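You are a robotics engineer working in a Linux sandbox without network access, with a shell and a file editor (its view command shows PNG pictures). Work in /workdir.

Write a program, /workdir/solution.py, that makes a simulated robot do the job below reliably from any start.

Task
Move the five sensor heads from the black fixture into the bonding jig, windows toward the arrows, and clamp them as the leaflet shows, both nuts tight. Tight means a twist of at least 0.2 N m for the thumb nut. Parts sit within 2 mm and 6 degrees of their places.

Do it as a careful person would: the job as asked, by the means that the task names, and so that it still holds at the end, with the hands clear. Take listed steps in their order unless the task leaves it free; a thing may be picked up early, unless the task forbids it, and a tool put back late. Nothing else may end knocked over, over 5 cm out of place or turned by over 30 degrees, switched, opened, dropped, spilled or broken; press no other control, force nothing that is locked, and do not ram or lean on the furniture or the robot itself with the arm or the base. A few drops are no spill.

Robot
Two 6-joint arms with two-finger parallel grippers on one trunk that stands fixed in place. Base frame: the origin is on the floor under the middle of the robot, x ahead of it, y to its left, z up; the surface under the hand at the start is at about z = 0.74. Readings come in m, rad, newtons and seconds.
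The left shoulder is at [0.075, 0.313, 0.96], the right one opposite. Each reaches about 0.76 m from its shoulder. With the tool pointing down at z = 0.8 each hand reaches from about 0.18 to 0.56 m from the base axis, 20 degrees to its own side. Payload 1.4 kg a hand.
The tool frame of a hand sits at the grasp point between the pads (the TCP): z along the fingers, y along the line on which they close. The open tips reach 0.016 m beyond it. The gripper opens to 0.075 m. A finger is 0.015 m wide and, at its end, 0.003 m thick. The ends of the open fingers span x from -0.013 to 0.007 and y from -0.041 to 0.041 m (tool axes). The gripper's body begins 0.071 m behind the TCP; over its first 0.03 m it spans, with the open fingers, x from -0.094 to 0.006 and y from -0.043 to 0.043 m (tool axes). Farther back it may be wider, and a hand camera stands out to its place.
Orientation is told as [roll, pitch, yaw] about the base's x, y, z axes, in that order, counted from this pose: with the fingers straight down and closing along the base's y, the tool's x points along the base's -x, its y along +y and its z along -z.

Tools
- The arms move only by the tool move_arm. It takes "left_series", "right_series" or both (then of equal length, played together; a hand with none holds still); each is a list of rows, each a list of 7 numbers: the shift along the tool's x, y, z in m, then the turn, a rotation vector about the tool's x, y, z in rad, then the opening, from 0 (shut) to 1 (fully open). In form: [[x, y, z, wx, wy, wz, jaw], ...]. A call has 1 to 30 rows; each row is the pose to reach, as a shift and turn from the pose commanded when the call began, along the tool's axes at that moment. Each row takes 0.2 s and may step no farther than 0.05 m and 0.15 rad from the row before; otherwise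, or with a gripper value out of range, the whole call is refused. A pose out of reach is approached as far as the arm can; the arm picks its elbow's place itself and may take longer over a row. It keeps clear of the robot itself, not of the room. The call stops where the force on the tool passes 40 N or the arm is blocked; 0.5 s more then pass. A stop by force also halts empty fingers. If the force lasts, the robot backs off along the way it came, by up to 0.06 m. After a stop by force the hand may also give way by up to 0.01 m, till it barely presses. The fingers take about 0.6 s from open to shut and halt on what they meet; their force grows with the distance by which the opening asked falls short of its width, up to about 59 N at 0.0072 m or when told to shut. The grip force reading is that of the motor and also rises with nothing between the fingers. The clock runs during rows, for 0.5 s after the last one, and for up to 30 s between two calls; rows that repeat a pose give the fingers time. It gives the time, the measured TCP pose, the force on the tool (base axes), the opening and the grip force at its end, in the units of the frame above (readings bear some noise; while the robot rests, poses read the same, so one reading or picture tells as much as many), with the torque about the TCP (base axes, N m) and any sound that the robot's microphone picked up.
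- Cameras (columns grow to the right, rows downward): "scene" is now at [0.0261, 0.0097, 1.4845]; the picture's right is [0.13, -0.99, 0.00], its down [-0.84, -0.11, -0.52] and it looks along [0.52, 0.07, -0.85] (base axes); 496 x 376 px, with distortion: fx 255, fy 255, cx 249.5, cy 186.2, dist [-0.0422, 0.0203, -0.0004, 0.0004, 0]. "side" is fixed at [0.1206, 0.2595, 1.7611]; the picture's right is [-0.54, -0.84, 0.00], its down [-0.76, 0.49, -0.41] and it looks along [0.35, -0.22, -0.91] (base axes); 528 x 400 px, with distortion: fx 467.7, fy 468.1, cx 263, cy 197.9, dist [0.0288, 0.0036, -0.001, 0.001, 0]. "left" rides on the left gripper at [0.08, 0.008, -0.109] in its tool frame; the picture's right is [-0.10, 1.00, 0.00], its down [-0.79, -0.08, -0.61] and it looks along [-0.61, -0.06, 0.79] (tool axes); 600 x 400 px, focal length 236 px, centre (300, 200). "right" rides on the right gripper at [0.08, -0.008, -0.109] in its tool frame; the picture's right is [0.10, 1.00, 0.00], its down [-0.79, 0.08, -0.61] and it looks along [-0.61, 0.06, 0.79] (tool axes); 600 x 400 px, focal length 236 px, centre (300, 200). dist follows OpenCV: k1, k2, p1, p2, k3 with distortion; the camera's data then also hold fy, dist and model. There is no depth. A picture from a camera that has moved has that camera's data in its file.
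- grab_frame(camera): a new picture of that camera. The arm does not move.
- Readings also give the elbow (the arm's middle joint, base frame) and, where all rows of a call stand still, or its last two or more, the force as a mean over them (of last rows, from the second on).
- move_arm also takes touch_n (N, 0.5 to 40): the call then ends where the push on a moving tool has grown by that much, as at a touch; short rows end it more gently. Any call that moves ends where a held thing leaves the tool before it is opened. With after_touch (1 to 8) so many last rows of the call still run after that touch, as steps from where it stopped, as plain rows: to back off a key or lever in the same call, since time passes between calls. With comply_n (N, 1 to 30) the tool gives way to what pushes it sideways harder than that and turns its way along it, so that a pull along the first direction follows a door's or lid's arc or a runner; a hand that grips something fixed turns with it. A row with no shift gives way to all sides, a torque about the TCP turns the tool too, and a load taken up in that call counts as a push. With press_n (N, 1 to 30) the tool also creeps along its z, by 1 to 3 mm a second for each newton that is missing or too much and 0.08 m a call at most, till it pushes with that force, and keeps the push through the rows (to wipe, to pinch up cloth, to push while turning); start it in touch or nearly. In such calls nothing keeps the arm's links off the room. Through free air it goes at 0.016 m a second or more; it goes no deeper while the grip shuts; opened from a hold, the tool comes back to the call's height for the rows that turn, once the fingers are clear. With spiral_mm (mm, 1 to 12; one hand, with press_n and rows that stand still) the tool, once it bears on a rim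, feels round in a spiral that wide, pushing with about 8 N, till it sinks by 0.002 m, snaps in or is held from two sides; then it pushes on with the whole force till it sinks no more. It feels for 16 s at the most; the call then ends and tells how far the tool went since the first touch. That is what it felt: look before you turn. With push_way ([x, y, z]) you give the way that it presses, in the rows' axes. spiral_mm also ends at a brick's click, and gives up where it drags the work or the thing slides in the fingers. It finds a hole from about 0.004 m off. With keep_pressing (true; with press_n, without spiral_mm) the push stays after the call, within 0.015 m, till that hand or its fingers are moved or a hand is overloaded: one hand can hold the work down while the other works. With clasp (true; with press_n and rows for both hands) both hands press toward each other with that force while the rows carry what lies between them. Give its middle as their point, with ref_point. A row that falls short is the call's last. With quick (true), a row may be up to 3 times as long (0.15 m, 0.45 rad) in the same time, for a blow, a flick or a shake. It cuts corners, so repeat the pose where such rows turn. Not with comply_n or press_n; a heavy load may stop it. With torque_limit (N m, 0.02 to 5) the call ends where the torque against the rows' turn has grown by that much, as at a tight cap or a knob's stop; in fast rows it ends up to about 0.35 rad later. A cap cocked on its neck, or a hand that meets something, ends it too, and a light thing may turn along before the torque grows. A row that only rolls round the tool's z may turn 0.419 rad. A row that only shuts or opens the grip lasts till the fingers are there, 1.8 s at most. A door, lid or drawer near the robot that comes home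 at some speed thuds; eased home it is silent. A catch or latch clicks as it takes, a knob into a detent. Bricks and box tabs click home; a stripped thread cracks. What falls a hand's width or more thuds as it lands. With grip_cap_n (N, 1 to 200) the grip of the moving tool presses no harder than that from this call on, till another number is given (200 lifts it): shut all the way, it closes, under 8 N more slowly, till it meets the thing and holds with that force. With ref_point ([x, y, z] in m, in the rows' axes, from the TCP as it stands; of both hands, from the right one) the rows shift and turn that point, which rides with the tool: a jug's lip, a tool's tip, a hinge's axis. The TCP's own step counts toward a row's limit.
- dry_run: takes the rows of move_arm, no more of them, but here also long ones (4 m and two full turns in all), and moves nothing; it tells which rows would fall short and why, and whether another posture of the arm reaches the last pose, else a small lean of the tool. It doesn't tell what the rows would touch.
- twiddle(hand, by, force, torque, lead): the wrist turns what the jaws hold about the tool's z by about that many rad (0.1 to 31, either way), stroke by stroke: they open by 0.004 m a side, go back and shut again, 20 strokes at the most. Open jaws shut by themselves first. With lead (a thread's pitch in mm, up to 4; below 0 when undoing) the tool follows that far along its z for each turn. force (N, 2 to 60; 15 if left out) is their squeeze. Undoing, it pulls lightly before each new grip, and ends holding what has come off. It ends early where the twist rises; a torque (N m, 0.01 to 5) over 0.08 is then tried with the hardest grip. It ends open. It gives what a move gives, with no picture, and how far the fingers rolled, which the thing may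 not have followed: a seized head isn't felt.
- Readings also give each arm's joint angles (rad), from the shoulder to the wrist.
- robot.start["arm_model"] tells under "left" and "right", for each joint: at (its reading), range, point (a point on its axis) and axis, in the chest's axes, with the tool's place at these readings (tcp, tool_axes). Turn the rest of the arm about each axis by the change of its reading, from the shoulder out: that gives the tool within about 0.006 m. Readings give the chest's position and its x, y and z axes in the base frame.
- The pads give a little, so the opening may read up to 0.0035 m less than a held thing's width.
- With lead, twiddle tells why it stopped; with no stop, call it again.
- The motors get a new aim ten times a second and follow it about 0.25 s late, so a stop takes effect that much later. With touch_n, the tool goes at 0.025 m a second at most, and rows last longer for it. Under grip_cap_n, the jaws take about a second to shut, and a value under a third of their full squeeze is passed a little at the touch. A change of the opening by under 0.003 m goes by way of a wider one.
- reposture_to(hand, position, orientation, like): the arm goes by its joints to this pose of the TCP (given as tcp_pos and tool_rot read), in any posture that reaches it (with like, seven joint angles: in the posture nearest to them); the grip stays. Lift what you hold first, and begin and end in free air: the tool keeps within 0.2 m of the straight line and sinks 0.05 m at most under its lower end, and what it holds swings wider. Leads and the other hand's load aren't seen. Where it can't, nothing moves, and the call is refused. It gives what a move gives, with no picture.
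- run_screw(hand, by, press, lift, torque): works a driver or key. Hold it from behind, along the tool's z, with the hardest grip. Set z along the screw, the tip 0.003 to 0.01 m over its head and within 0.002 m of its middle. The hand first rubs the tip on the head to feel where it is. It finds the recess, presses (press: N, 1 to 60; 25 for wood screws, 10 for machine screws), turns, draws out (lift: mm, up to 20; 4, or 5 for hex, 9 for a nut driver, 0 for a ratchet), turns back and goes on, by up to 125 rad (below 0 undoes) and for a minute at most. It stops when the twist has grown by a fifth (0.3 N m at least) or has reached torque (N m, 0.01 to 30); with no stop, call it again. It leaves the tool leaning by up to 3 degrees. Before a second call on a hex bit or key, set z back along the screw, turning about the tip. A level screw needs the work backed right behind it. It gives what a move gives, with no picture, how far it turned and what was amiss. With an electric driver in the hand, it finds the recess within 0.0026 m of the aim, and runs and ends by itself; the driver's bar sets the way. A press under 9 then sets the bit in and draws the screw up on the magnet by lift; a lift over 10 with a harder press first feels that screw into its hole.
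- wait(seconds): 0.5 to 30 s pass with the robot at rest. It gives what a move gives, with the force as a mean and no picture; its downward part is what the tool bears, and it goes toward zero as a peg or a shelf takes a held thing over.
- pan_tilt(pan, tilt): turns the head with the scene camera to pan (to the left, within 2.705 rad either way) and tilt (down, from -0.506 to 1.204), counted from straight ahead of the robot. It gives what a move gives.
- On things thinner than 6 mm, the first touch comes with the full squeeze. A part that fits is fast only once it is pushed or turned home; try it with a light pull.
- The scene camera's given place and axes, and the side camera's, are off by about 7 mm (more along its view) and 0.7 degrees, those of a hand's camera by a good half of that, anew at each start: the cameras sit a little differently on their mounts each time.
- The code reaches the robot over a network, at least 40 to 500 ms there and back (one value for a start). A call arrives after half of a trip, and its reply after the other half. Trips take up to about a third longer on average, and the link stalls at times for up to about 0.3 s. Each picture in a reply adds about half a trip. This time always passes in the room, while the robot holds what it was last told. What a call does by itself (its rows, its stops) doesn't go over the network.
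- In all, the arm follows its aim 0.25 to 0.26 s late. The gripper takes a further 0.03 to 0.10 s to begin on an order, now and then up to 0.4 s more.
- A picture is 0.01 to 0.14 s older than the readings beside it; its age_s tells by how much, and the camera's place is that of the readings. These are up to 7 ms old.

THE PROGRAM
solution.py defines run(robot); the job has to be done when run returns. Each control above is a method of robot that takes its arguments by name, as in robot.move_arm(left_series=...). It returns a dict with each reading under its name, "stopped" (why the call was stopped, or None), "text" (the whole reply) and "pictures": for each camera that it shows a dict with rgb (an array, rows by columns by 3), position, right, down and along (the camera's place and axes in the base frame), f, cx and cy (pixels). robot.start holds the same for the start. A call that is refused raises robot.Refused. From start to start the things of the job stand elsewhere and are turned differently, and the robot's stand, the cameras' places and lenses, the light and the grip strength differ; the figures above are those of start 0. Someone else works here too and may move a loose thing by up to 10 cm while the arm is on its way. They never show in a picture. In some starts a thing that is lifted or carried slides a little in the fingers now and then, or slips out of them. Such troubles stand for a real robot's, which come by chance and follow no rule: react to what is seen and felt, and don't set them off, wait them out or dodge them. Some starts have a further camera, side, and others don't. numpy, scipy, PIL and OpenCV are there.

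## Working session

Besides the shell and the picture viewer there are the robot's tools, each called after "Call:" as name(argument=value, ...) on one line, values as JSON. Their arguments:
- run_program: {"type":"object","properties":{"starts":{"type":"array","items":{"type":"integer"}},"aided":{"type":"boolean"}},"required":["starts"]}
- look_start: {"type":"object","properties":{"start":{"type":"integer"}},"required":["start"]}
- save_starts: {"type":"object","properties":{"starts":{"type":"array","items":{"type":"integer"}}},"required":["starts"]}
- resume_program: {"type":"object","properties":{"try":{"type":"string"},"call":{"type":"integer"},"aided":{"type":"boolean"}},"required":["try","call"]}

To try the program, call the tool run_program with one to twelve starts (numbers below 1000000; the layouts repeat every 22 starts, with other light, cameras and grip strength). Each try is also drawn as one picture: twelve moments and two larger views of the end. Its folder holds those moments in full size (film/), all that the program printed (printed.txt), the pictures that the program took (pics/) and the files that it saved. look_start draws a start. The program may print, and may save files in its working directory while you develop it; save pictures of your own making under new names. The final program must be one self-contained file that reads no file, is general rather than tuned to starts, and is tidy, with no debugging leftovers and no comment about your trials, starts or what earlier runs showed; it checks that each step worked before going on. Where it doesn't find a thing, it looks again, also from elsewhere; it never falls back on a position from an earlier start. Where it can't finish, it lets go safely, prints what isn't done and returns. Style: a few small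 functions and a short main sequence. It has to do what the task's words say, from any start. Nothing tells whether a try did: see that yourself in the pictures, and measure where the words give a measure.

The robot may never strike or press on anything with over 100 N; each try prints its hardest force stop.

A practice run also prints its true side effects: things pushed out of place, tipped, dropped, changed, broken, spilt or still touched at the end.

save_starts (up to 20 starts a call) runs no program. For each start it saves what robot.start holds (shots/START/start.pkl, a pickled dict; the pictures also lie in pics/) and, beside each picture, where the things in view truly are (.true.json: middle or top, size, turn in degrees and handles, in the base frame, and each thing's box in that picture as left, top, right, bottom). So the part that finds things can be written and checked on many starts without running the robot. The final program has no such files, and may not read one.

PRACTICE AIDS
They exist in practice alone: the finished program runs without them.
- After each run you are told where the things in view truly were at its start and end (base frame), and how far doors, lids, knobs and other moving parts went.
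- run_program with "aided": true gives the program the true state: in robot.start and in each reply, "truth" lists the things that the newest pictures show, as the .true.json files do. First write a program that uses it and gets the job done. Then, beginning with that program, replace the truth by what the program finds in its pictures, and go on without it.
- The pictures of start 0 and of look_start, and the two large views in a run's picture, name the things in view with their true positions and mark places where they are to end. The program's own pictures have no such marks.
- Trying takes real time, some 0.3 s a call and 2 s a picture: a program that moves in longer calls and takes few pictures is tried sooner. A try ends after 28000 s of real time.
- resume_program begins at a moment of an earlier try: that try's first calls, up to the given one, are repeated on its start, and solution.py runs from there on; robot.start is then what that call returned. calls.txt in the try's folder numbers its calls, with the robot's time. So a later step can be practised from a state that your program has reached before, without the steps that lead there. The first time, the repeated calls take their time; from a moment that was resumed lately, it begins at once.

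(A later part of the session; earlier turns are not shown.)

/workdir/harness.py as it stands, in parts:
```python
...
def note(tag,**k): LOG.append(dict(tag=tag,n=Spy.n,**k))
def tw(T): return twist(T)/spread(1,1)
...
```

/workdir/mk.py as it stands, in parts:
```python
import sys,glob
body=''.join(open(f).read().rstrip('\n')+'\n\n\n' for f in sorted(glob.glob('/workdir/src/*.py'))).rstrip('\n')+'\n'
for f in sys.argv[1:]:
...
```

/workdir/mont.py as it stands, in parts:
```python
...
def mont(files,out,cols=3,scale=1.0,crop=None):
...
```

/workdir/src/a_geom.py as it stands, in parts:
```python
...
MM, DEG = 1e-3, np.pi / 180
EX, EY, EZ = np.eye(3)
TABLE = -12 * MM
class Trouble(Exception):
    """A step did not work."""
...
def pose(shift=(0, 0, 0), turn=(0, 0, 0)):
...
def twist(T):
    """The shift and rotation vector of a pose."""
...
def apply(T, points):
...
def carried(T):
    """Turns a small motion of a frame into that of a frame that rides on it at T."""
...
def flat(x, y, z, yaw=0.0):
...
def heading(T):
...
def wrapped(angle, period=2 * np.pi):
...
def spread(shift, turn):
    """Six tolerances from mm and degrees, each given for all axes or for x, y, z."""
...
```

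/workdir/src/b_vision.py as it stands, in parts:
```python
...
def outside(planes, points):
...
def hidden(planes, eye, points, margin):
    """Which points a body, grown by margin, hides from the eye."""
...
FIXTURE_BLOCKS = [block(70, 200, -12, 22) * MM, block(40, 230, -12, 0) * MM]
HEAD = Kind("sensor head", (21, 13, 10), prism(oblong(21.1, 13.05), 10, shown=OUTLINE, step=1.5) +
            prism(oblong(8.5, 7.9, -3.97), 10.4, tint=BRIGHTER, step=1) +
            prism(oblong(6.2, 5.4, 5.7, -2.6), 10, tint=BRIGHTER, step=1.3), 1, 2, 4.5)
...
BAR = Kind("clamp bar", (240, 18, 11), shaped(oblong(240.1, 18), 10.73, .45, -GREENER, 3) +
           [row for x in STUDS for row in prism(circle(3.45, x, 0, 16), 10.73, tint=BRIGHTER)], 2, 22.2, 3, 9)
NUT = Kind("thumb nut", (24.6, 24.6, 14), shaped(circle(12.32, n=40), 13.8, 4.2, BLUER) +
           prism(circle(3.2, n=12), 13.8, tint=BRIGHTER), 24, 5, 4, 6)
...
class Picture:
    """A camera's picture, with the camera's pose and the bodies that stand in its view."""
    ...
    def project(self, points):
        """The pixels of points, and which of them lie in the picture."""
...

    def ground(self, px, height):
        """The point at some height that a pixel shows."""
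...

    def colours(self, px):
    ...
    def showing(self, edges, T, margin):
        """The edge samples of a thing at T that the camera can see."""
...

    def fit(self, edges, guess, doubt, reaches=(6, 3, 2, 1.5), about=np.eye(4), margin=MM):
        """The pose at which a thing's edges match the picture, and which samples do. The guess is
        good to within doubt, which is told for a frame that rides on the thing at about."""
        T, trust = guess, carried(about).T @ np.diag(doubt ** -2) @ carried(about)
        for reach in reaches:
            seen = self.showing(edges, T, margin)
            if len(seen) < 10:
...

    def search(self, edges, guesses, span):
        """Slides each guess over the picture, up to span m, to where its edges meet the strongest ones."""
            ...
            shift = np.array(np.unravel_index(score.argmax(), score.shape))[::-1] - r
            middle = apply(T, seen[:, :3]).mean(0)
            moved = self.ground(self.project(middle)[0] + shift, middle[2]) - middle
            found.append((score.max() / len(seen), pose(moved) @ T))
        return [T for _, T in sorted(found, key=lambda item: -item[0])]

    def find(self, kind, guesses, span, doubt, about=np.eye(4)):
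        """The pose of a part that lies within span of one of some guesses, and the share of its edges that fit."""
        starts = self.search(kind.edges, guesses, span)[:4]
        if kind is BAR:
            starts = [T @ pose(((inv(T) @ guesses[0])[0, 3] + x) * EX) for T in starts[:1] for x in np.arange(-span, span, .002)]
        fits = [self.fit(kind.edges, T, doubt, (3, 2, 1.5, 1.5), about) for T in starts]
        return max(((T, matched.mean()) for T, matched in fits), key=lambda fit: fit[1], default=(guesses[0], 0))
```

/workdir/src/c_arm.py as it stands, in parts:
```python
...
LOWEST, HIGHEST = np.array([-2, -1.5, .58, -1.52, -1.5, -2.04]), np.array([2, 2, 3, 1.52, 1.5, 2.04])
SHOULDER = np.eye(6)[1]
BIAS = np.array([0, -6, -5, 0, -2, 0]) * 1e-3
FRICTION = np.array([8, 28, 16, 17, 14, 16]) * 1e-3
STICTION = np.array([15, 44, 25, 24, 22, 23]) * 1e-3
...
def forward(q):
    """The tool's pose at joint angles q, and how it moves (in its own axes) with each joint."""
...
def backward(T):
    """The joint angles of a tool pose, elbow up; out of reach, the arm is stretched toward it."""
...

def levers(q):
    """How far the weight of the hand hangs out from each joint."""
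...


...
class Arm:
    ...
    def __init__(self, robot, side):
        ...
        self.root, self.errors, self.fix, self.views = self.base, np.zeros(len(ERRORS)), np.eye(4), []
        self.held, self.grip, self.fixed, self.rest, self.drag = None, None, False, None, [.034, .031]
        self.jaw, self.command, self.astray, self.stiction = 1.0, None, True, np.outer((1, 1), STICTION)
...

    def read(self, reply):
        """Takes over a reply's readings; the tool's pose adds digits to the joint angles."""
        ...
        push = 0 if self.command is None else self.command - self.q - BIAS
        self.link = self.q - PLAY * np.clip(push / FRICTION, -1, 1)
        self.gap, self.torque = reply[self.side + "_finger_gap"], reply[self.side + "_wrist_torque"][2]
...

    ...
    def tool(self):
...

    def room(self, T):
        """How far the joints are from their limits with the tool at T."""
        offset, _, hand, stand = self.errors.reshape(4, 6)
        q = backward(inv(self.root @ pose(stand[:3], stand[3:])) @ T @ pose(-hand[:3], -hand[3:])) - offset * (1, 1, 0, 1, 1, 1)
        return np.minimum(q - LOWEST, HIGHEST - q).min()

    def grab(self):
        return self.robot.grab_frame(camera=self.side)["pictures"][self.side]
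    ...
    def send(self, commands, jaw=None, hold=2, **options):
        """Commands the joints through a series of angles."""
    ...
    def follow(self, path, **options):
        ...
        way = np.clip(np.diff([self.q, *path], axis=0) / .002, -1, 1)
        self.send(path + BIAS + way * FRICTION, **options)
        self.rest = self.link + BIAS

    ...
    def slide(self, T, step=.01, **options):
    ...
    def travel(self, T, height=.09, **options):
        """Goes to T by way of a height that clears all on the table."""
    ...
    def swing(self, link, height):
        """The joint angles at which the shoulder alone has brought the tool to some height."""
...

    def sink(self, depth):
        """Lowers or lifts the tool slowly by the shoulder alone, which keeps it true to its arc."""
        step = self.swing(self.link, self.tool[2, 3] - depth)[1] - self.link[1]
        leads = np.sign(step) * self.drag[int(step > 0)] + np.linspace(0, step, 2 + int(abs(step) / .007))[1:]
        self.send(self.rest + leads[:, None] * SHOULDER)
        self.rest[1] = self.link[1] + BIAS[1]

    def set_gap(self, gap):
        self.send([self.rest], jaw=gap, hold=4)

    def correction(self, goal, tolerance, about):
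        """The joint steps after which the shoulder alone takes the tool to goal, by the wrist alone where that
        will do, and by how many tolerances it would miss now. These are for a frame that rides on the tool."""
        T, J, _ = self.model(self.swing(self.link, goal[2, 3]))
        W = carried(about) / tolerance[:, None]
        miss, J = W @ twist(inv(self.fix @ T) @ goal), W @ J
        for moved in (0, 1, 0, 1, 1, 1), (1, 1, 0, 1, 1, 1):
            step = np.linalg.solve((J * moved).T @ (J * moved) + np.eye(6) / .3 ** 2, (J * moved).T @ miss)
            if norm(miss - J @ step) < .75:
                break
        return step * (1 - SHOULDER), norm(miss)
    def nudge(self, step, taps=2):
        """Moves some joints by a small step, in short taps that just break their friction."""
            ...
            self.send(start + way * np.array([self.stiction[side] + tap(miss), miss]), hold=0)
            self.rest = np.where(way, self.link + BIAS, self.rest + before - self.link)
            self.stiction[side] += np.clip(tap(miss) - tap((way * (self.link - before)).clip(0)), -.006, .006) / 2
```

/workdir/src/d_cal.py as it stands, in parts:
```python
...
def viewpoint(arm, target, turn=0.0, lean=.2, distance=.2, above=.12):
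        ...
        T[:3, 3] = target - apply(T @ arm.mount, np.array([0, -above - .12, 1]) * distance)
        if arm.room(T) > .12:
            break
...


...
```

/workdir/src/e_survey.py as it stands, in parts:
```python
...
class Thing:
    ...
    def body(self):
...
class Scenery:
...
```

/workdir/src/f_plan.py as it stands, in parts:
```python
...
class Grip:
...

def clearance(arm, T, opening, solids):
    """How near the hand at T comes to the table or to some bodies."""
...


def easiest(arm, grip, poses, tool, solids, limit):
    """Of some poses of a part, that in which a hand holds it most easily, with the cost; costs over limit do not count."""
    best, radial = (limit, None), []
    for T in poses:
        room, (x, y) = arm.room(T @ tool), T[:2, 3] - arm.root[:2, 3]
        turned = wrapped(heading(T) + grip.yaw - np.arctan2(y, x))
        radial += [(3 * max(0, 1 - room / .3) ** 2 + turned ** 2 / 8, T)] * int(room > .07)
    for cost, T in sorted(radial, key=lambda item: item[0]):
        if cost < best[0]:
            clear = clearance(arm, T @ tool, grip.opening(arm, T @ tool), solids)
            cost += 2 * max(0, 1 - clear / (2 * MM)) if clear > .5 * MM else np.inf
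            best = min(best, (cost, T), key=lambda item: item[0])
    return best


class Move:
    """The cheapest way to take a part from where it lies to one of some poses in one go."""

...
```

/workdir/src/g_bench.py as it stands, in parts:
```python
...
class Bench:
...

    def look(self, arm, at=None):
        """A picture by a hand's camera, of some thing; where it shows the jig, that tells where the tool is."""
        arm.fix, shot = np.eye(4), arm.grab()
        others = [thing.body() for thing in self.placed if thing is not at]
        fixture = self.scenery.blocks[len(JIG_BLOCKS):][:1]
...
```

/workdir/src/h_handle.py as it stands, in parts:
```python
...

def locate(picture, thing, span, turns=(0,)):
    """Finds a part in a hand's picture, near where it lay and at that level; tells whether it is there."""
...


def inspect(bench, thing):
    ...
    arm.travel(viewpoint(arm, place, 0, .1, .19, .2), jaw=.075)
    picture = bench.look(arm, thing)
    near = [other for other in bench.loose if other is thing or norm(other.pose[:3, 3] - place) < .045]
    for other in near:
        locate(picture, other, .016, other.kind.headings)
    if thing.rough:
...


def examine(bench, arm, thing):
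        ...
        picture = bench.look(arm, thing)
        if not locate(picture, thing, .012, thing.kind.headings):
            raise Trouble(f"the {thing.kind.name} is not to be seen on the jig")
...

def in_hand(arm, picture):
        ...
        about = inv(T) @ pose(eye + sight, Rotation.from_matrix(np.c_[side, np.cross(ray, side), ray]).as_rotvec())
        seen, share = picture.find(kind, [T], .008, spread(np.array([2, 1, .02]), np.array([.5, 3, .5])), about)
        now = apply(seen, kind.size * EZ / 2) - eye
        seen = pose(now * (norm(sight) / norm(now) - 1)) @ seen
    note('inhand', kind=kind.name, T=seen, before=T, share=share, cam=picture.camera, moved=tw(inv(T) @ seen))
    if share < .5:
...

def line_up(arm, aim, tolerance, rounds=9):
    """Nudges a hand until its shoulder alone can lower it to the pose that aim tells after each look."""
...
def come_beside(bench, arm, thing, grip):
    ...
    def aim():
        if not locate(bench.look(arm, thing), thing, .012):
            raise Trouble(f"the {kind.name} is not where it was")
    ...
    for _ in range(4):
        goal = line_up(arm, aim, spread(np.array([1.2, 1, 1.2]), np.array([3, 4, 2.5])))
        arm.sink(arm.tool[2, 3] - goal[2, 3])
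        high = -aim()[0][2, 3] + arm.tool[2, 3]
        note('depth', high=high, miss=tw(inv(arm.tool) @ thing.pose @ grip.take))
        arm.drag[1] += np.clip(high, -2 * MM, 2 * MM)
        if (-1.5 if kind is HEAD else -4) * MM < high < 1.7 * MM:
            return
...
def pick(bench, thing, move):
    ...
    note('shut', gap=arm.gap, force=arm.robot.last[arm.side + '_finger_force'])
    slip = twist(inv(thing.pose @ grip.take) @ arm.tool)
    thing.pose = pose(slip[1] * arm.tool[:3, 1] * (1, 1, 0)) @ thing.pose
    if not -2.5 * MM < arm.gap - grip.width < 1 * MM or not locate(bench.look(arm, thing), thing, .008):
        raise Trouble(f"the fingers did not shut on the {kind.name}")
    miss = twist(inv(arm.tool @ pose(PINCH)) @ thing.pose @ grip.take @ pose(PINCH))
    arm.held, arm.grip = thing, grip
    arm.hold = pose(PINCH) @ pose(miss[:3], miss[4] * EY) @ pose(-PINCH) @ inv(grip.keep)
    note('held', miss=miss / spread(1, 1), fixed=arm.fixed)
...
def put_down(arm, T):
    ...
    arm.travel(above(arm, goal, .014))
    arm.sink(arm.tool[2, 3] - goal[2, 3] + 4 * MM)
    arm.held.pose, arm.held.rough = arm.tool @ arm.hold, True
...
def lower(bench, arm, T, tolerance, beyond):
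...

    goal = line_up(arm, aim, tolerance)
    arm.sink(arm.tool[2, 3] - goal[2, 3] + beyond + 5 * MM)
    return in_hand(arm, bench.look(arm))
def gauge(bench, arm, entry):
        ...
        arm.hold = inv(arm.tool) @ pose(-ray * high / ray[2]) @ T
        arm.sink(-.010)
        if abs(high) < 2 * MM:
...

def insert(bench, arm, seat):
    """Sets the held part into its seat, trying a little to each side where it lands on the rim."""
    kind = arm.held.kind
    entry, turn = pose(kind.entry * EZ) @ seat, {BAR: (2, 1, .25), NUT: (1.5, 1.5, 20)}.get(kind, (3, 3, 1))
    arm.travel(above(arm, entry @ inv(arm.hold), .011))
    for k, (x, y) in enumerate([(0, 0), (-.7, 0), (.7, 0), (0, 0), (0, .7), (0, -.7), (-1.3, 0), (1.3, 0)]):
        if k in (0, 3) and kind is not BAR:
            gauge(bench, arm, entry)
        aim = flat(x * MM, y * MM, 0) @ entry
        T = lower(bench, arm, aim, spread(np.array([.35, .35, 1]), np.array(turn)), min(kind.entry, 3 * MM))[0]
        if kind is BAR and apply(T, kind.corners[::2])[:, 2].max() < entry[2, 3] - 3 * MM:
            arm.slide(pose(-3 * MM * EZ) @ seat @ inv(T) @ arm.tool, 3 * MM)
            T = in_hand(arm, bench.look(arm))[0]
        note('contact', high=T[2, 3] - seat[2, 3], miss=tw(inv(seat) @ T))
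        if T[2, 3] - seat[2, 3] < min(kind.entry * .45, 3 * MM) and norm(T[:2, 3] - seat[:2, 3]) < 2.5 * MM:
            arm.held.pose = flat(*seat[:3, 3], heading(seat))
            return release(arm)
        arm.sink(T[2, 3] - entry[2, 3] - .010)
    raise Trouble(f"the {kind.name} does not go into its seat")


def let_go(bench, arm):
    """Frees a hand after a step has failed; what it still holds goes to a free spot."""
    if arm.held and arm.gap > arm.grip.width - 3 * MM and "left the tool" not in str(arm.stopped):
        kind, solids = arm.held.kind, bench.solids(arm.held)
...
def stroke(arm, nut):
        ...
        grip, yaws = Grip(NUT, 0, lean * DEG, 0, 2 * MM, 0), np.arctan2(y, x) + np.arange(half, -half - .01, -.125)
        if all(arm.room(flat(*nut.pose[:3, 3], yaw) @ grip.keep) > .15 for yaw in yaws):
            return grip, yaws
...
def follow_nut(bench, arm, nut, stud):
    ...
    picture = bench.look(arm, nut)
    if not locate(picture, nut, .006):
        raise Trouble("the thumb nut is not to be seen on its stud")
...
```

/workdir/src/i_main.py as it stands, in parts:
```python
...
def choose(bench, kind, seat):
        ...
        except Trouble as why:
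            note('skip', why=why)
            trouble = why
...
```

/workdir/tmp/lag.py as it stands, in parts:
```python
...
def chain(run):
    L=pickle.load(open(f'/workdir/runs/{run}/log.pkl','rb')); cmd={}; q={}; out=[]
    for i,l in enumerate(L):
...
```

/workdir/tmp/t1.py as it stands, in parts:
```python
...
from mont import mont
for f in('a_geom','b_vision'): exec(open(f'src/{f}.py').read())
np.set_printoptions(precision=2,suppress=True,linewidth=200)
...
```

View /workdir/tmp/a.png

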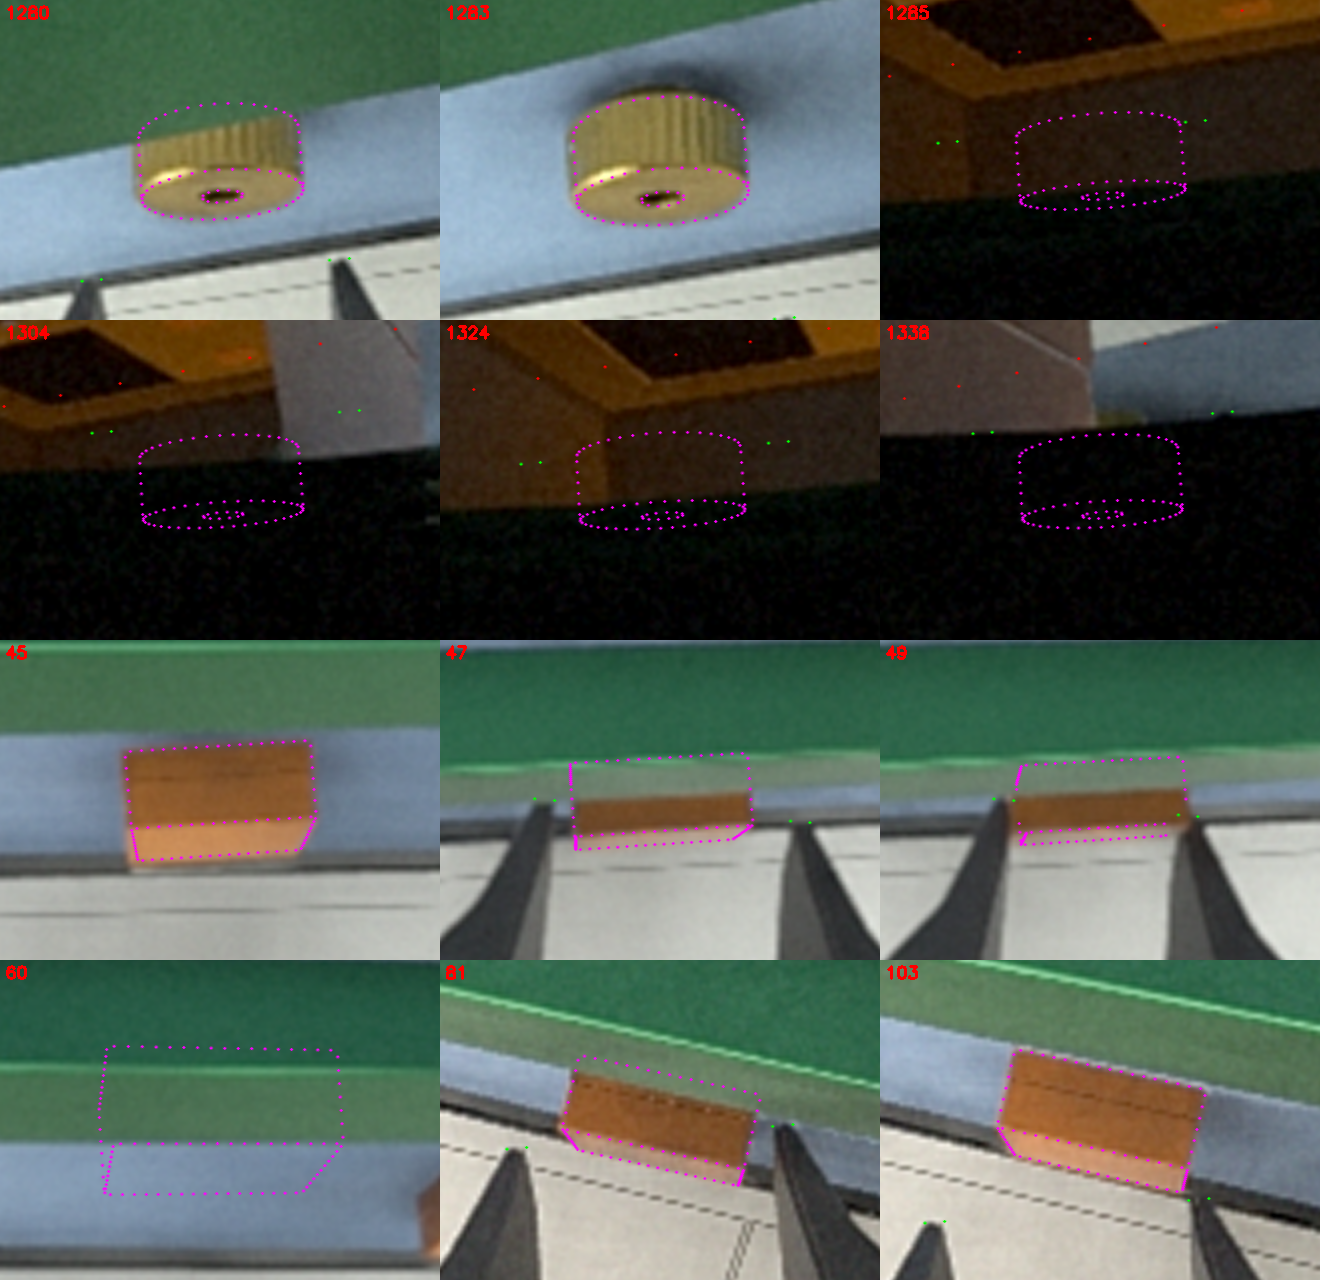

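```bash
cd /workdir && python3 lq.py 026_start1 53 64 | cut -c1-100; python3 lg.py 026_start1 58 103 locate,line | cut -c1-130; python3 tmp/v.py 026_start1 58,60,72,81 '(0,0,600,400)' 1;  python3 -c "
import cv2
a=cv2.imread('tmp/a.png'); print(a.shape)"
```

```text
54 r 13 [-267  599 1389  846 1541  -96] [ 492.2 -417.5  891.2] [-6.5  1.8 -1.4] gap 74.2 
55 r 12 [ 293  972  939  735 1555  -58] [ 600.9 -136.7  850.9] [-2.6 -0.3  0.3] gap 74.2 
57 r 7 [ 412 1114  707  696 1560  -58] [622.7 -54.7 853.2] [-9.  -4.  -0.8] gap 74.2 
59 r 14 [ 412 1360  653  201 1632  169] [695.  -25.9 785.7] [2.1 1.  2.1] gap 36.4 
61 r 5 [ 410 1365  654  201 1630  169] [694.2 -26.6 781.3] [-1.2 -1.1  1.7] gap 45.4 
62 r 18 [-180  705 1302  525 1522   38] [ 592.7 -387.   889.9] [ 7.2 -2.7  0.1] gap 45.4 
63 r 18 [-1119   161  1710  1234  1552  -169] [ 178.3 -553.3  963.6] [ 1.2 -2.7  0.2] gap 45.4 
58 locate T=[153.8 -27.3 -12.    0.   -0.  -79.9] share=0.99
60 locate T=[124.6 -32.1 -12.    0.   -0.  -85.3] share=0.18
67 locate T=[ 110.2 -126.9  -12.    -0.    -0.    91. ] share=0.88
72 locate T=[154.4  26.7 -12.    0.   -0.  -83.2] share=0.99
74 locate T=[155.2  26.5 -12.    0.   -0.  -82.7] share=0.92
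74 line off=2.03 step=[  0.   -0.    0.    6.3   8.2 -15.9] height=26.42
77 locate T=[158.1  27.5 -12.    0.   -0.  -81.7] share=0.78
77 line off=2.18 step=[  0.    0.    0.  -14.7  -9.8 -15.1] height=26.88
79 locate T=[158.3  27.8 -12.   -0.   -0.  -82.1] share=0.61
79 line off=0.57 step=[ 0.   0.   0.  -1.7 -0.2  6.5] height=29.75
81 locate T=[156.6  27.8 -12.    0.   -0.  -84. ] share=0.67
89 locate T=[ 109.8 -127.2  -12.     0.    -0.    88.9] share=0.78
94 locate T=[155.8  22.9 -12.    0.   -0.  -87. ] share=0.99
96 locate T=[156.6  22.5 -12.    0.   -0.  -88. ] share=0.86
96 line off=2.48 step=[  0.    0.    0.  -13.9   9.1   1.8] height=17.27
98 locate T=[161.3  22.9 -12.   -0.   -0.  -86. ] share=0.64
98 line off=4.19 step=[  0.    0.    0.  -31.9 -14.5 -17.4] height=19.38
101 locate T=[161.  23. -12.  -0.  -0. -86.] share=0.66
101 line off=0.79 step=[ 0.  -0.   0.   3.3 -0.9 -1.8] height=25.64
103 locate T=[156.9  23.5 -12.   -0.   -0.  -86.7] share=0.93
(800, 1200, 3)
```

View /workdir/tmp/a.png

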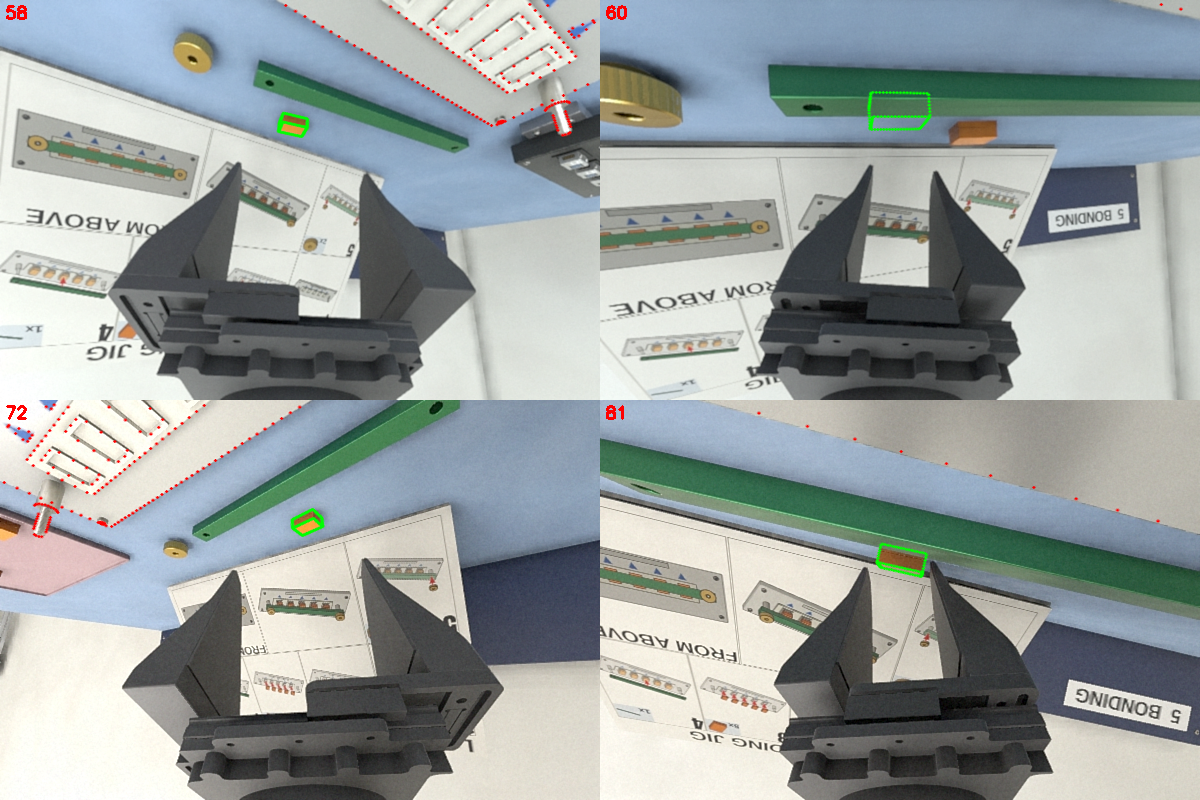

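```bash
cd /workdir && cat tmp/hd2.py; python3 - <<'E'
import pickle,glob,json
H=pickle.load(open('/workdir/tmp/heads.pkl','rb')); print(type(H),len(H), [type(x) for x in H[0]] if not isinstance(H[0],dict) else H[0].keys())
import collections
c=collections.Counter()
for f in sorted(glob.glob('/workdir/shots/*/pics/*scene*.true.json')):
    t=json.load(open(f)); t=t if isinstance(t,list) else t.get('things',t)
    c[tuple(round(x.get('yaw',x.get('turn',0))) for x in t if 'head' in x['name'])]+=1
print(c)
E
ls runs | wc -l; ls runs/*/log.pkl | tr '\n' ' ' | sed 's#runs/##g; s#/log.pkl##g'
```

```text
exec(open('dv.py').read())
D=pickle.load(open('tmp/heads.pkl','rb'))
win=prism(oblong(8.5, 7.9, -3.97), 10.4, tint=BRIGHTER, step=1.0); lab=prism(oblong(6.2,5.4,5.7,-2.6),10,tint=BRIGHTER,step=1.3)
M={'old':HEAD.edges,'all':np.array(prism(oblong(21.1,13.05),10,step=1.5)+win+lab),'out':np.array(prism(oblong(21.1,13.05),10,shown=OUTLINE,step=1.5)+win+lab),'win':np.array(win)}
res={k:[] for k in M}; rng=np.random.default_rng(0); ims=[]
for d in D:
    p=Picture(d['shot'],d['cam'],[solid(apply(d['tool'],q)) for q in(*fingers(d['gap']),PALM)]); d['r']={}
    T0=pose(np.r_[rng.normal(0,.0015,2),0])@d['T']
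    for k,E in M.items():
        g=p.search(E,[T0],.012)
        if not g: d['r'][k]=(T0,0); continue
        T,m=p.fit(E,g[0],spread(np.array([5,5,.02]),np.array([.05,.05,.5 if d['tag']=='inhand' else 10])),(3,2,1.5,1.5)); d['r'][k]=(T,m.mean())
for tag in('locate','inhand'):
    S=[d for d in D if d['tag']==tag and (tag=='inhand' or d['gap']>.018)]
    for k in M:
        e=np.array([tw(inv(d['r']['win'][0])@d['r'][k][0])[[0,1,5]] for d in S]); sh=np.array([d['r'][k][1] for d in S])
        print(tag,k,len(S),'med',np.median(e,0),'mad',np.median(np.abs(e-np.median(e,0)),0)*1.5,'bad',(norm(e[:,:2],axis=1)>.8).sum(),'share',np.percentile(sh,[0,5,50]))
bad=[d for d in D if norm(tw(inv(d['r']['win'][0])@d['r']['out'][0])[:2])>.6 or d['r']['out'][1]<.55]
for d in bad[:12]:
    p=Picture(d['shot'],d['cam'],[solid(apply(d['tool'],q)) for q in(*fingers(d['gap']),PALM)])
    ims.append(label(overlay(p,[(M['win'],d['r']['win'][0]),(M['out'],d['r']['out'][0])],5,(50,50),gamma=.8),d['run'][2:]+' %d'%d['n']))
print(len(bad)); mont(ims,'tmp/a.png',6)
<class 'list'> 300 dict_keys(['run', 'n', 'tag', 'shot', 'cam', 'T', 'before', 'tool', 'gap', 'share'])
Counter({(-90, -90, -90, -90, -90): 21, (-90, -90, -90, -90, -177): 1})
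61
004_start0 005_start0 006_start0 007_start0 007_start12 008_start0 008_start12 009_start0 009_start12 010_start0 010_start12 011_start0 011_start12 012_start0 013_start22 013_start23 013_start24 013_start25 013_start26 013_start27 013_start28 013_start29 013_start30 013_start31 013_start32 014_start33 014_start34 014_start35 014_start36 014_start37 014_start38 014_start39 014_start40 014_start41 014_start42 014_start43 015_start0 015_start5 016_start0 016_start5 016_start7 017_start0 017_start15 017_start5 017_start7 018_start7 019_start7 020_start7 021_start7 022_start7 023_start7 024_start7 025_start7 026_start0 026_start1 026_start15 026_start5 027_start0 027_start15 028_start15 
```

```bash
cd /workdir && cat > tmp/hd3.py <<'E'
exec(open('dv.py').read())
D=[]
for run in['016_start0','016_start5','016_start7','017_start0','017_start5','017_start7','017_start15','026_start0','026_start15']:
    L=load(run); lk=None
    for l in L:
        if l['tag']=='look': lk=l
        if l['tag']=='locate' and l.get('kind')=='sensor head' and l['T'] is not None and lk['gap']>.06 and l['share']>.5:
            D.append(dict(run=run,n=l['n'],shot=l['shot'],cam=l['cam'],T=l['T'],tool=lk['tool'],gap=lk['gap'],share=l['share']))
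pickle.dump(D,open('tmp/heads2.pkl','wb')); print(len(D))
ims=[]
x,y=np.meshgrid(np.arange(-16,16,.25),np.arange(-11,11,.25))
for d in D:
    p=Picture(d['shot'],d['cam']); im=p.colours(p.project(apply(d['T'],np.dstack([x,-y,0*x+10.1])*MM))[0])[...,::-1].astype(np.uint8).copy()
    cv2.putText(im,d['run'][1:3]+'.'+d['run'][9:]+' %d %.0f'%(d['n'],heading(d['T'])/DEG),(2,9),0,.33,(0,0,255)); ims.append(im)
mont(ims[::2],'tmp/a.png',11)
E
python3 tmp/hd3.py
```

```text
81
```

View /workdir/tmp/a.png

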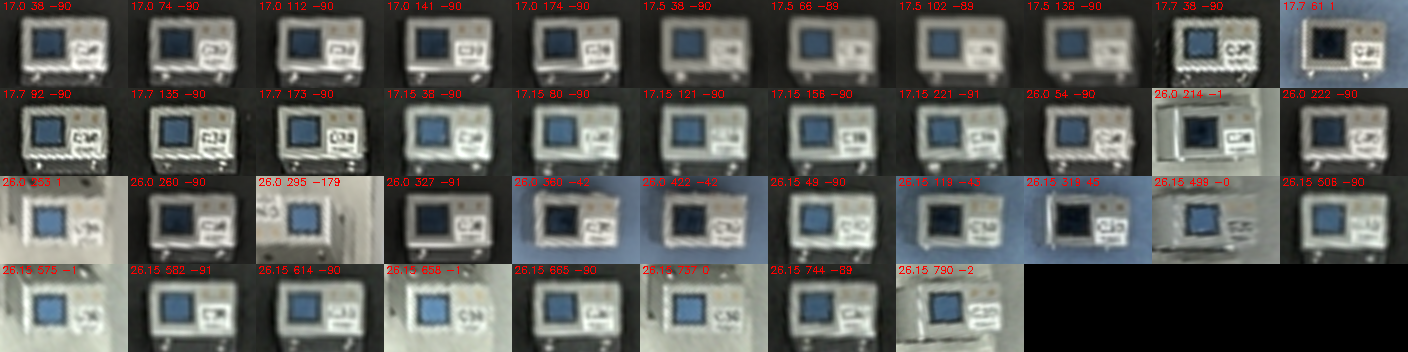

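```bash
cd /workdir && cp -r src tmp/src_026 && cat > tmp/ed.py <<'E'
def sub(f,a,b,n=1):
    p='/workdir/src/'+f+'.py'; s=open(p).read()
    assert s.count(a)>=1 and (n==0 or s.count(a)==n),(f,a,s.count(a))
    open(p,'w').write(s.replace(a,b))
def redef(f,head,new):
    """replace the def/class that starts with head (with its indentation) by new"""
    p='/workdir/src/'+f+'.py'; L=open(p).read().split('\n')
    i=[k for k,l in enumerate(L) if l.startswith(head)]; assert len(i)==1,(f,head,i); i=i[0]
    ind=len(head)-len(head.lstrip()); j=i+1
    while j<len(L) and (not L[j].strip() or len(L[j])-len(L[j].lstrip())>ind): j+=1
    while not L[j-1].strip(): j-=1
    open(p,'w').write('\n'.join(L[:i]+(new.strip('\n').split('\n') if new.strip() else [])+L[j:]))
E
cat > tmp/e1.py <<'E'
exec(open('/workdir/tmp/ed.py').read())
# vision
sub('b_vision','''reaches=(6, 3, 2, 1.5), about=np.eye(4), margin=MM):''','''reaches=(6, 3, 2, 1.5), about=np.eye(4), start=None):''')
sub('b_vision','''        T, trust = guess, carried(about).T @ np.diag(doubt ** -2) @ carried(about)
        for reach in reaches:
            seen = self.showing(edges, T, margin)''','''        T, trust = guess if start is None else start, carried(about).T @ np.diag(doubt ** -2) @ carried(about)
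        for reach in reaches:
            seen = self.showing(edges, T, MM)''')
redef('b_vision','    def ground(','''
    def displaced(self, point, shift, leeway):
        """The likeliest motion of a point that shifts its pixel; leeway holds the ways it may go, as columns."""
        goal, way = self.project(point)[0] + shift, np.zeros(3)
        for _ in range(2):
            px = self.project(point + leeway @ way)[0]
            J = (self.project(point + leeway @ way + leeway.T / 10)[0] - px).T * 10
            way = np.linalg.lstsq(J, goal - px + J @ way)[0]
        return leeway @ way
''')
sub('b_vision','def search(self, edges, guesses, span):','def search(self, edges, guesses, span, leeway):')
sub('b_vision','''            middle = apply(T, seen[:, :3]).mean(0)
            moved = self.ground(self.project(middle)[0] + shift, middle[2]) - middle
            found.append((score.max() / len(seen), pose(moved) @ T))
        return [T for _, T in sorted(found, key=lambda item: -item[0])]''','''            moved = self.displaced(apply(T, seen[:, :3]).mean(0), shift, T[:3, :3] @ leeway)
            found.append((score.max() / len(seen), T, pose(moved) @ T))
        return [item[1:] for item in sorted(found, key=lambda item: -item[0])]''')
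redef('b_vision','    def find(','''
    def find(self, kind, guesses, span, doubt, about=np.eye(4)):
        """The pose of a part that lies within span of one of some guesses, and the share of its edges that fit."""
        starts = self.search(kind.edges, guesses, span, about[:3, :3] * doubt[:3])[:4]
        if kind is BAR:
            starts = [(guess, T @ pose(((inv(T) @ guess)[0, 3] + x) * EX)) for guess, T in starts[:1]
                      for x in np.arange(-span, span, .002)]
        fits = [self.fit(kind.edges, guess, doubt, (3, 2, 1.5, 1.5), about, T) for guess, T in starts]
        return max(((T, matched.mean()) for T, matched in fits), key=lambda fit: fit[1], default=(guesses[0], 0))
''')
# arm
sub('c_arm','''FRICTION = np.array([8, 28, 16, 17, 14, 16]) * 1e-3''','''FRICTION = np.array([8, 0, 16, 17, 14, 16]) * 1e-3''')
sub('c_arm','''def levers(q):''','''def friction(q):
    """How far each joint trails its command; the shoulder does so the more, the farther the arm reaches."""
    return FRICTION + SHOULDER * .064 * np.hypot(*forward(q)[0][:2, 3])


def levers(q):''')
sub('c_arm','''self.held, self.grip, self.fixed, self.rest, self.drag = None, None, False, None, [.034, .031]''','''self.held, self.grip, self.fixed, self.rest = None, None, False, None''')
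sub('c_arm','np.clip(push / FRICTION, -1, 1)','np.clip(push / friction(self.q), -1, 1)')
sub('c_arm','self.send(path + BIAS + way * FRICTION, **options)','self.send(path + BIAS + way * [friction(q) for q in path], **options)')
redef('c_arm','    def room(','''
    def room(self, T):
        """How far each joint is from its limits with the tool at T."""
        offset, _, hand, stand = self.errors.reshape(4, 6)
        q = backward(inv(self.root @ pose(stand[:3], stand[3:])) @ T @ pose(-hand[:3], -hand[3:])) - offset * (1, 1, 0, 1, 1, 1)
        return np.minimum(q - LOWEST, HIGHEST - q)
''')
redef('c_arm','    def sink(','''
    def sink(self, depth):
        """Lowers or lifts the tool slowly by the shoulder alone, which keeps it true to its arc."""
        step = self.swing(self.link, self.tool[2, 3] - depth)[1] - self.link[1]
        leads = np.sign(step) * friction(self.q)[1] + np.linspace(0, step, 2 + int(abs(step) / .007))[1:]
        self.send(self.rest + leads[:, None] * SHOULDER)
        self.rest[1] = self.link[1] + BIAS[1]

    def sink_to(self, height):
        """Lowers the tool nearly to some height, and taps it down the rest of the way."""
        self.sink(self.tool[2, 3] - height - MM)
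        for lead in np.arange(1.35, 2.2, .11):
            if self.tool[2, 3] - height > 1.3 * MM:
                self.send([self.rest + lead * friction(self.q) * SHOULDER, self.rest], hold=0)
                self.rest[1] = self.link[1] + BIAS[1]

    def bear(self, depth):
        """Lowers the tool by depth, and on by enough to be sure that it bears on what lies there."""
        self.sink(depth + 9 * friction(self.q)[1] ** 2)
''')
sub('c_arm','self.rest = np.where(way, self.link + BIAS, self.rest + before - self.link)','self.rest = np.where(way, self.link + BIAS, self.rest)')
sub('d_cal','arm.room(T) > .12','arm.room(T).min() > .12')
# plan
redef('f_plan','def clearance(','''
def clearance(arm, grip, T, tool, solids):
    """How near a hand comes to the table or to some bodies as it holds a part at T; none if they hide the part."""
    points = [(FINGER_DOTS + (0, grip.opening(arm, T @ tool) / 2, 0)) * (1, side, 1) for side in (-1, 1)]
    points = apply(T @ tool, np.vstack([*points, PALM_DOTS, apply(arm.mount, CAMERA_DOTS)]))
    eye, middle = (T @ tool @ arm.mount)[:3, 3], apply(T, [.7 * grip.kind.size * EZ])
    if any(hidden(planes, eye, middle, 0)[0] for planes in solids):
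        return 0
    return min(points[:, 2].min() - TABLE, *(outside(planes, points).min() for planes in solids))
''')
redef('f_plan','def easiest(','''
def easiest(arm, grip, poses, tool, solids, limit):
    """Of some poses of a part, that in which a hand holds it most easily, with the cost, if that is under limit.
    A stretched arm counts against a pose, for its elbow is unsteady."""
    best, reachable = (limit, None), []
    for T in poses:
        room, (x, y) = arm.room(T @ tool), T[:2, 3] - arm.root[:2, 3]
        turned = wrapped(heading(T) + grip.yaw - np.arctan2(y, x))
        cost = 2 * max(0, 1 - room.min() / .3) ** 2 + 24 * max(0, .52 - room[2]) ** 2 + turned ** 2 / 8
        reachable += [(cost, T)] * int(room.min() > .07)
    for cost, T in sorted(reachable, key=lambda item: item[0]):
        if cost < best[0]:
            clear = clearance(arm, grip, T, tool, solids)
            cost += 2 * max(0, 1 - clear / (2 * MM)) if clear > .5 * MM else np.inf
            best = min(best, (cost, T), key=lambda item: item[0])
    return best
''')
# bench
sub('g_bench','''    def look(self, arm, at=None):
        """A picture by a hand's camera, of some thing;''','''    def look(self, arm, *at):
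        """A picture by a hand's camera, of some things;''')
sub('g_bench','others = [thing.body() for thing in self.placed if thing is not at]','others = [thing.body() for thing in self.placed + self.loose if thing not in (*at, arm.held)]')
# handling
redef('h_handle','def locate(','''
def locate(arm, picture, thing, span, turns=(0,)):
    """Finds a part in a hand's picture, near where it lay and at that level; tells whether it is there."""
    doubt = spread(np.array([span / 4 / MM, span / 4 / MM, .1 if arm.fixed else .6]), np.array([.05, .05, 10]))
    T, share = picture.find(thing.kind, [thing.pose @ pose(turn=turn * EZ) for turn in turns], span, doubt)
    note('locate', kind=thing.kind.name, T=T, before=thing.pose, share=share, cam=picture.camera)
    if share > .55:
        lift = pose((thing.pose[2, 3] - T[2, 3]) * EZ)
        thing.pose, thing.rough, arm.fix = lift @ T, False, lift @ arm.fix
    return share > .55
''')
sub('h_handle','''    picture = bench.look(arm, thing)
    near = [other for other in bench.loose if other is thing or norm(other.pose[:3, 3] - place) < .045]
    for other in near:
        locate(picture, other, .016, other.kind.headings)''','''    near = [thing, *(other for other in bench.loose if other is not thing and norm(other.pose[:3, 3] - place) < .045)]
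    picture = bench.look(arm, *near)
    for other in near:
        locate(arm, picture, other, .016, other.kind.headings)''')
sub('h_handle','''        if not locate(picture, thing, .012, thing.kind.headings):''','''        if not (locate(arm, picture, thing, .004) or locate(arm, picture, thing, .014, thing.kind.headings)):''')
sub('h_handle','''np.array([.5, 3, .5])), about)
        now = apply(seen, kind.size * EZ / 2) - eye
        seen = pose(now * (norm(sight) / norm(now) - 1)) @ seen
''','''np.array([.5, 1.2, .5])), about)
''')
redef('h_handle','def line_up(','''
def line_up(arm, aim, tolerance, rise):
    """Nudges a hand, about rise above the pose that aim tells after each look, until its shoulder alone
    can lower it to there."""
    for leeway in 1, 1.2, 1.5, 1.8, 2.1, 2.5, 3, 4, 6:
        goal, about = aim()
        if arm.tool[2, 3] - goal[2, 3] < rise - 6 * MM:
            arm.sink(arm.tool[2, 3] - goal[2, 3] - rise)
        step, off = arm.correction(goal, tolerance, about)
        note('line', off=off, step=step, height=arm.tool[2, 3] - goal[2, 3])
        if off < leeway:
            return goal
        arm.nudge(step)
    raise Trouble(f"the {arm.side} hand does not come to its aim")
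''')
sub('h_handle','if not locate(bench.look(arm, thing), thing, .012):','if not locate(arm, bench.look(arm, thing), thing, .012):')
sub('h_handle','''np.array([3, 4, 2.5])))
        arm.sink(arm.tool[2, 3] - goal[2, 3])
''','''np.array([3, 4, 2.5])), rise)
        arm.sink_to(goal[2, 3])
''')
sub('h_handle','''        arm.drag[1] += np.clip(high, -2 * MM, 2 * MM)
        if (-1.5 if kind is HEAD else -4) * MM < high < 1.7 * MM:''','''        if (-2 if kind is HEAD else -5) * MM < high < 1.9 * MM:''')
sub('h_handle','''    slip = twist(inv(thing.pose @ grip.take) @ arm.tool)
    thing.pose = pose(slip[1] * arm.tool[:3, 1] * (1, 1, 0)) @ thing.pose
    if not -2.5 * MM < arm.gap - grip.width < 1 * MM or not locate(bench.look(arm, thing), thing, .008):
''','''    if not -2.5 * MM < arm.gap - grip.width < 1 * MM:
''')
sub('h_handle','arm.hold = pose(PINCH) @ pose(miss[:3], miss[4] * EY)','arm.hold = pose(PINCH) @ pose(miss[:3] * (1, 0, 1), miss[4] * EY)')
sub('h_handle','arm.sink(arm.tool[2, 3] - goal[2, 3] + 4 * MM)','arm.bear(arm.tool[2, 3] - goal[2, 3])')
sub('h_handle','''    goal = line_up(arm, aim, tolerance)
    arm.sink(arm.tool[2, 3] - goal[2, 3] + beyond + 5 * MM)''','''    goal = line_up(arm, aim, tolerance, RISE)
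    arm.bear(arm.tool[2, 3] - goal[2, 3] + beyond)''')
sub('h_handle','arm.sink(-.010)','arm.sink(-RISE)')
sub('h_handle','''def line_up(''','''RISE = 10 * MM


def line_up(''')
redef('h_handle','def insert(','''
def insert(bench, arm, seat):
    """Sets the held part into its seat, trying a little to each side where it lands on the rim."""
    kind = arm.held.kind
    entry, turn = pose(kind.entry * EZ) @ seat, {BAR: (2, 1, .25), NUT: (1.5, 1.5, 20)}.get(kind, (3, 3, 1))
    offsets = [(0, 0), (-.7, 0), (.7, 0), (0, .7), (0, -.7), (-1.3, 0), (1.3, 0)]
    arm.travel(above(arm, entry @ inv(arm.hold), RISE + 2 * MM))
    for k in range(12):
        if k % 6 == 0 and kind is not BAR:
            gauge(bench, arm, entry)
        aim = pose(np.r_[offsets[0], 0] * MM) @ entry
        T = lower(bench, arm, aim, spread(np.array([.4, .4, 1]), np.array(turn)), min(kind.entry, 3 * MM))[0]
        if kind is BAR and apply(T, kind.corners[::2])[:, 2].max() < entry[2, 3] - 3 * MM:
            arm.slide(pose(-3 * MM * EZ) @ seat @ inv(T) @ arm.tool, 3 * MM)
            T = in_hand(arm, bench.look(arm))[0]
        note('contact', high=T[2, 3] - seat[2, 3], miss=tw(inv(seat) @ T), aim=offsets[0])
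        if T[2, 3] - seat[2, 3] < min(kind.entry * .5, 3 * MM) and norm(T[:2, 3] - seat[:2, 3]) < 2.5 * MM:
            arm.held.pose = flat(*seat[:3, 3], heading(seat))
            return release(arm)
        if norm(T[:2, 3] - aim[:2, 3]) < .6 * MM:
            offsets.append(offsets.pop(0))
        arm.sink(T[2, 3] - entry[2, 3] - RISE)
    raise Trouble(f"the {kind.name} does not go into its seat")
''')
sub('h_handle','@ grip.keep) > .15 for','@ grip.keep).min() > .15 for')
sub('h_handle','if not locate(picture, nut, .006):','if not locate(arm, picture, nut, .006):')
sub('i_main',"note('skip', why=why)","note('skip', why=str(why))")
E
python3 tmp/e1.py && grep -n "ground\|margin" src/*.py | cut -c1-140; cat tmp/s4.py
```

```text
src/b_vision.py:15:def hidden(planes, eye, points, margin):
src/b_vision.py:16:    """Which points a body, grown by margin, hides from the eye."""
src/b_vision.py:17:    a = planes[:, :3] @ eye + planes[:, 3] - margin
src/b_vision.py:18:    b = points @ planes[:, :3].T + planes[:, 3] - margin
src/b_vision.py:148:    def showing(self, edges, T, margin):
src/b_vision.py:155:            keep &= ~hidden(planes, eye, points, margin)
exec(open('dv.py').read())
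D=pickle.load(open('tmp/D.pkl','rb')); K={k.name:k for k in(HEAD,PAD,NUT,BAR)}
class R0: pass
LOADED=[block(26,170,0,21)*MM,block(18,240,0,32)*MM,*((block(25,25,0,46)+(0,y,0))*MM for y in STUDS)]
def best(arms,t,solids):
    b=(30,None,None)
    for g in GRIPS[t.kind]:
        for a in arms:
            if g.cost<b[0]:
                c,T=easiest(a,g,t.kind.alike(t.pose),g.take,solids,b[0]-g.cost)
                if T is not None: b=(c+g.cost,a,g)
    return b
f=lambda b:'NONE' if b[1] is None else '%.0f %s l%d r%d y%d a%d h%d'%(b[0],b[1].side[0],round(b[2].lean/DEG),round(b[2].roll/DEG),round(b[2].yaw/DEG),round(b[2].along*1000),round(b[2].height*1000))
for s,d in D.items():
    r=R0(); r.start=d['start']; arms=[Arm(r,x) for x in('left','right')]
    for a in arms: a.root=inv(d['jig'])@a.base
    v=TopView(Picture(d['scene'],d['cam'])); sc=Scenery(v)
    things=[Thing(K[t['name']],inv(d['jig'])@flat(*t['centre'][:2],t['centre'][2]-t['size'][2]/2,t['yaw']*DEG),False) for t in d['truth'] if t['name'] in K]
    out=[]
    for t in things:
        if t.kind is HEAD and t.pose[2,3]>.01: continue
        solids=[solid(b) for b in [*sc.blocks,*sc.rims,*sc.leaflet,*(u.body() for u in things if u is not t)]]
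        b0=best(arms,t,solids); b1=best(arms,t,solids+[solid(x) for x in LOADED[:1 if t.kind is not NUT else 4]])
        name=f"{t.kind.name[-3:]}({t.pose[0,3]*1000:.0f},{t.pose[1,3]*1000:.0f})"
        if b1[0]>4.5 or b1[0]>b0[0]+1: out.append(f'{name} {f(b0)}'+(f' -> {f(b1)}' if b1[0]>b0[0]+.3 else ''))
    st=[]
    for y in STUDS:
        a=min(arms,key=lambda a:norm(a.root[:2,3]-(0,y*MM))); x,v=(0,y*MM)-a.root[:2,3]; rad=np.arctan2(v,x); row=[]
        for lean in (20,30):
            g=Grip(NUT,0,lean*DEG,0,.002,0); ok=[u for u in np.arange(0,1.51,.1) if all(a.room(flat(0,y*MM,.038,rad+k*w)@g.keep)>.12 for k in(-1,1) for w in np.linspace(0,u,4))]
            row.append(round(max(ok,default=-1),1))
        st.append('%.2f:%s/%s'%(np.hypot(x,v),*row))
    print(s-22,*st,'|',' | '.join(out))
```

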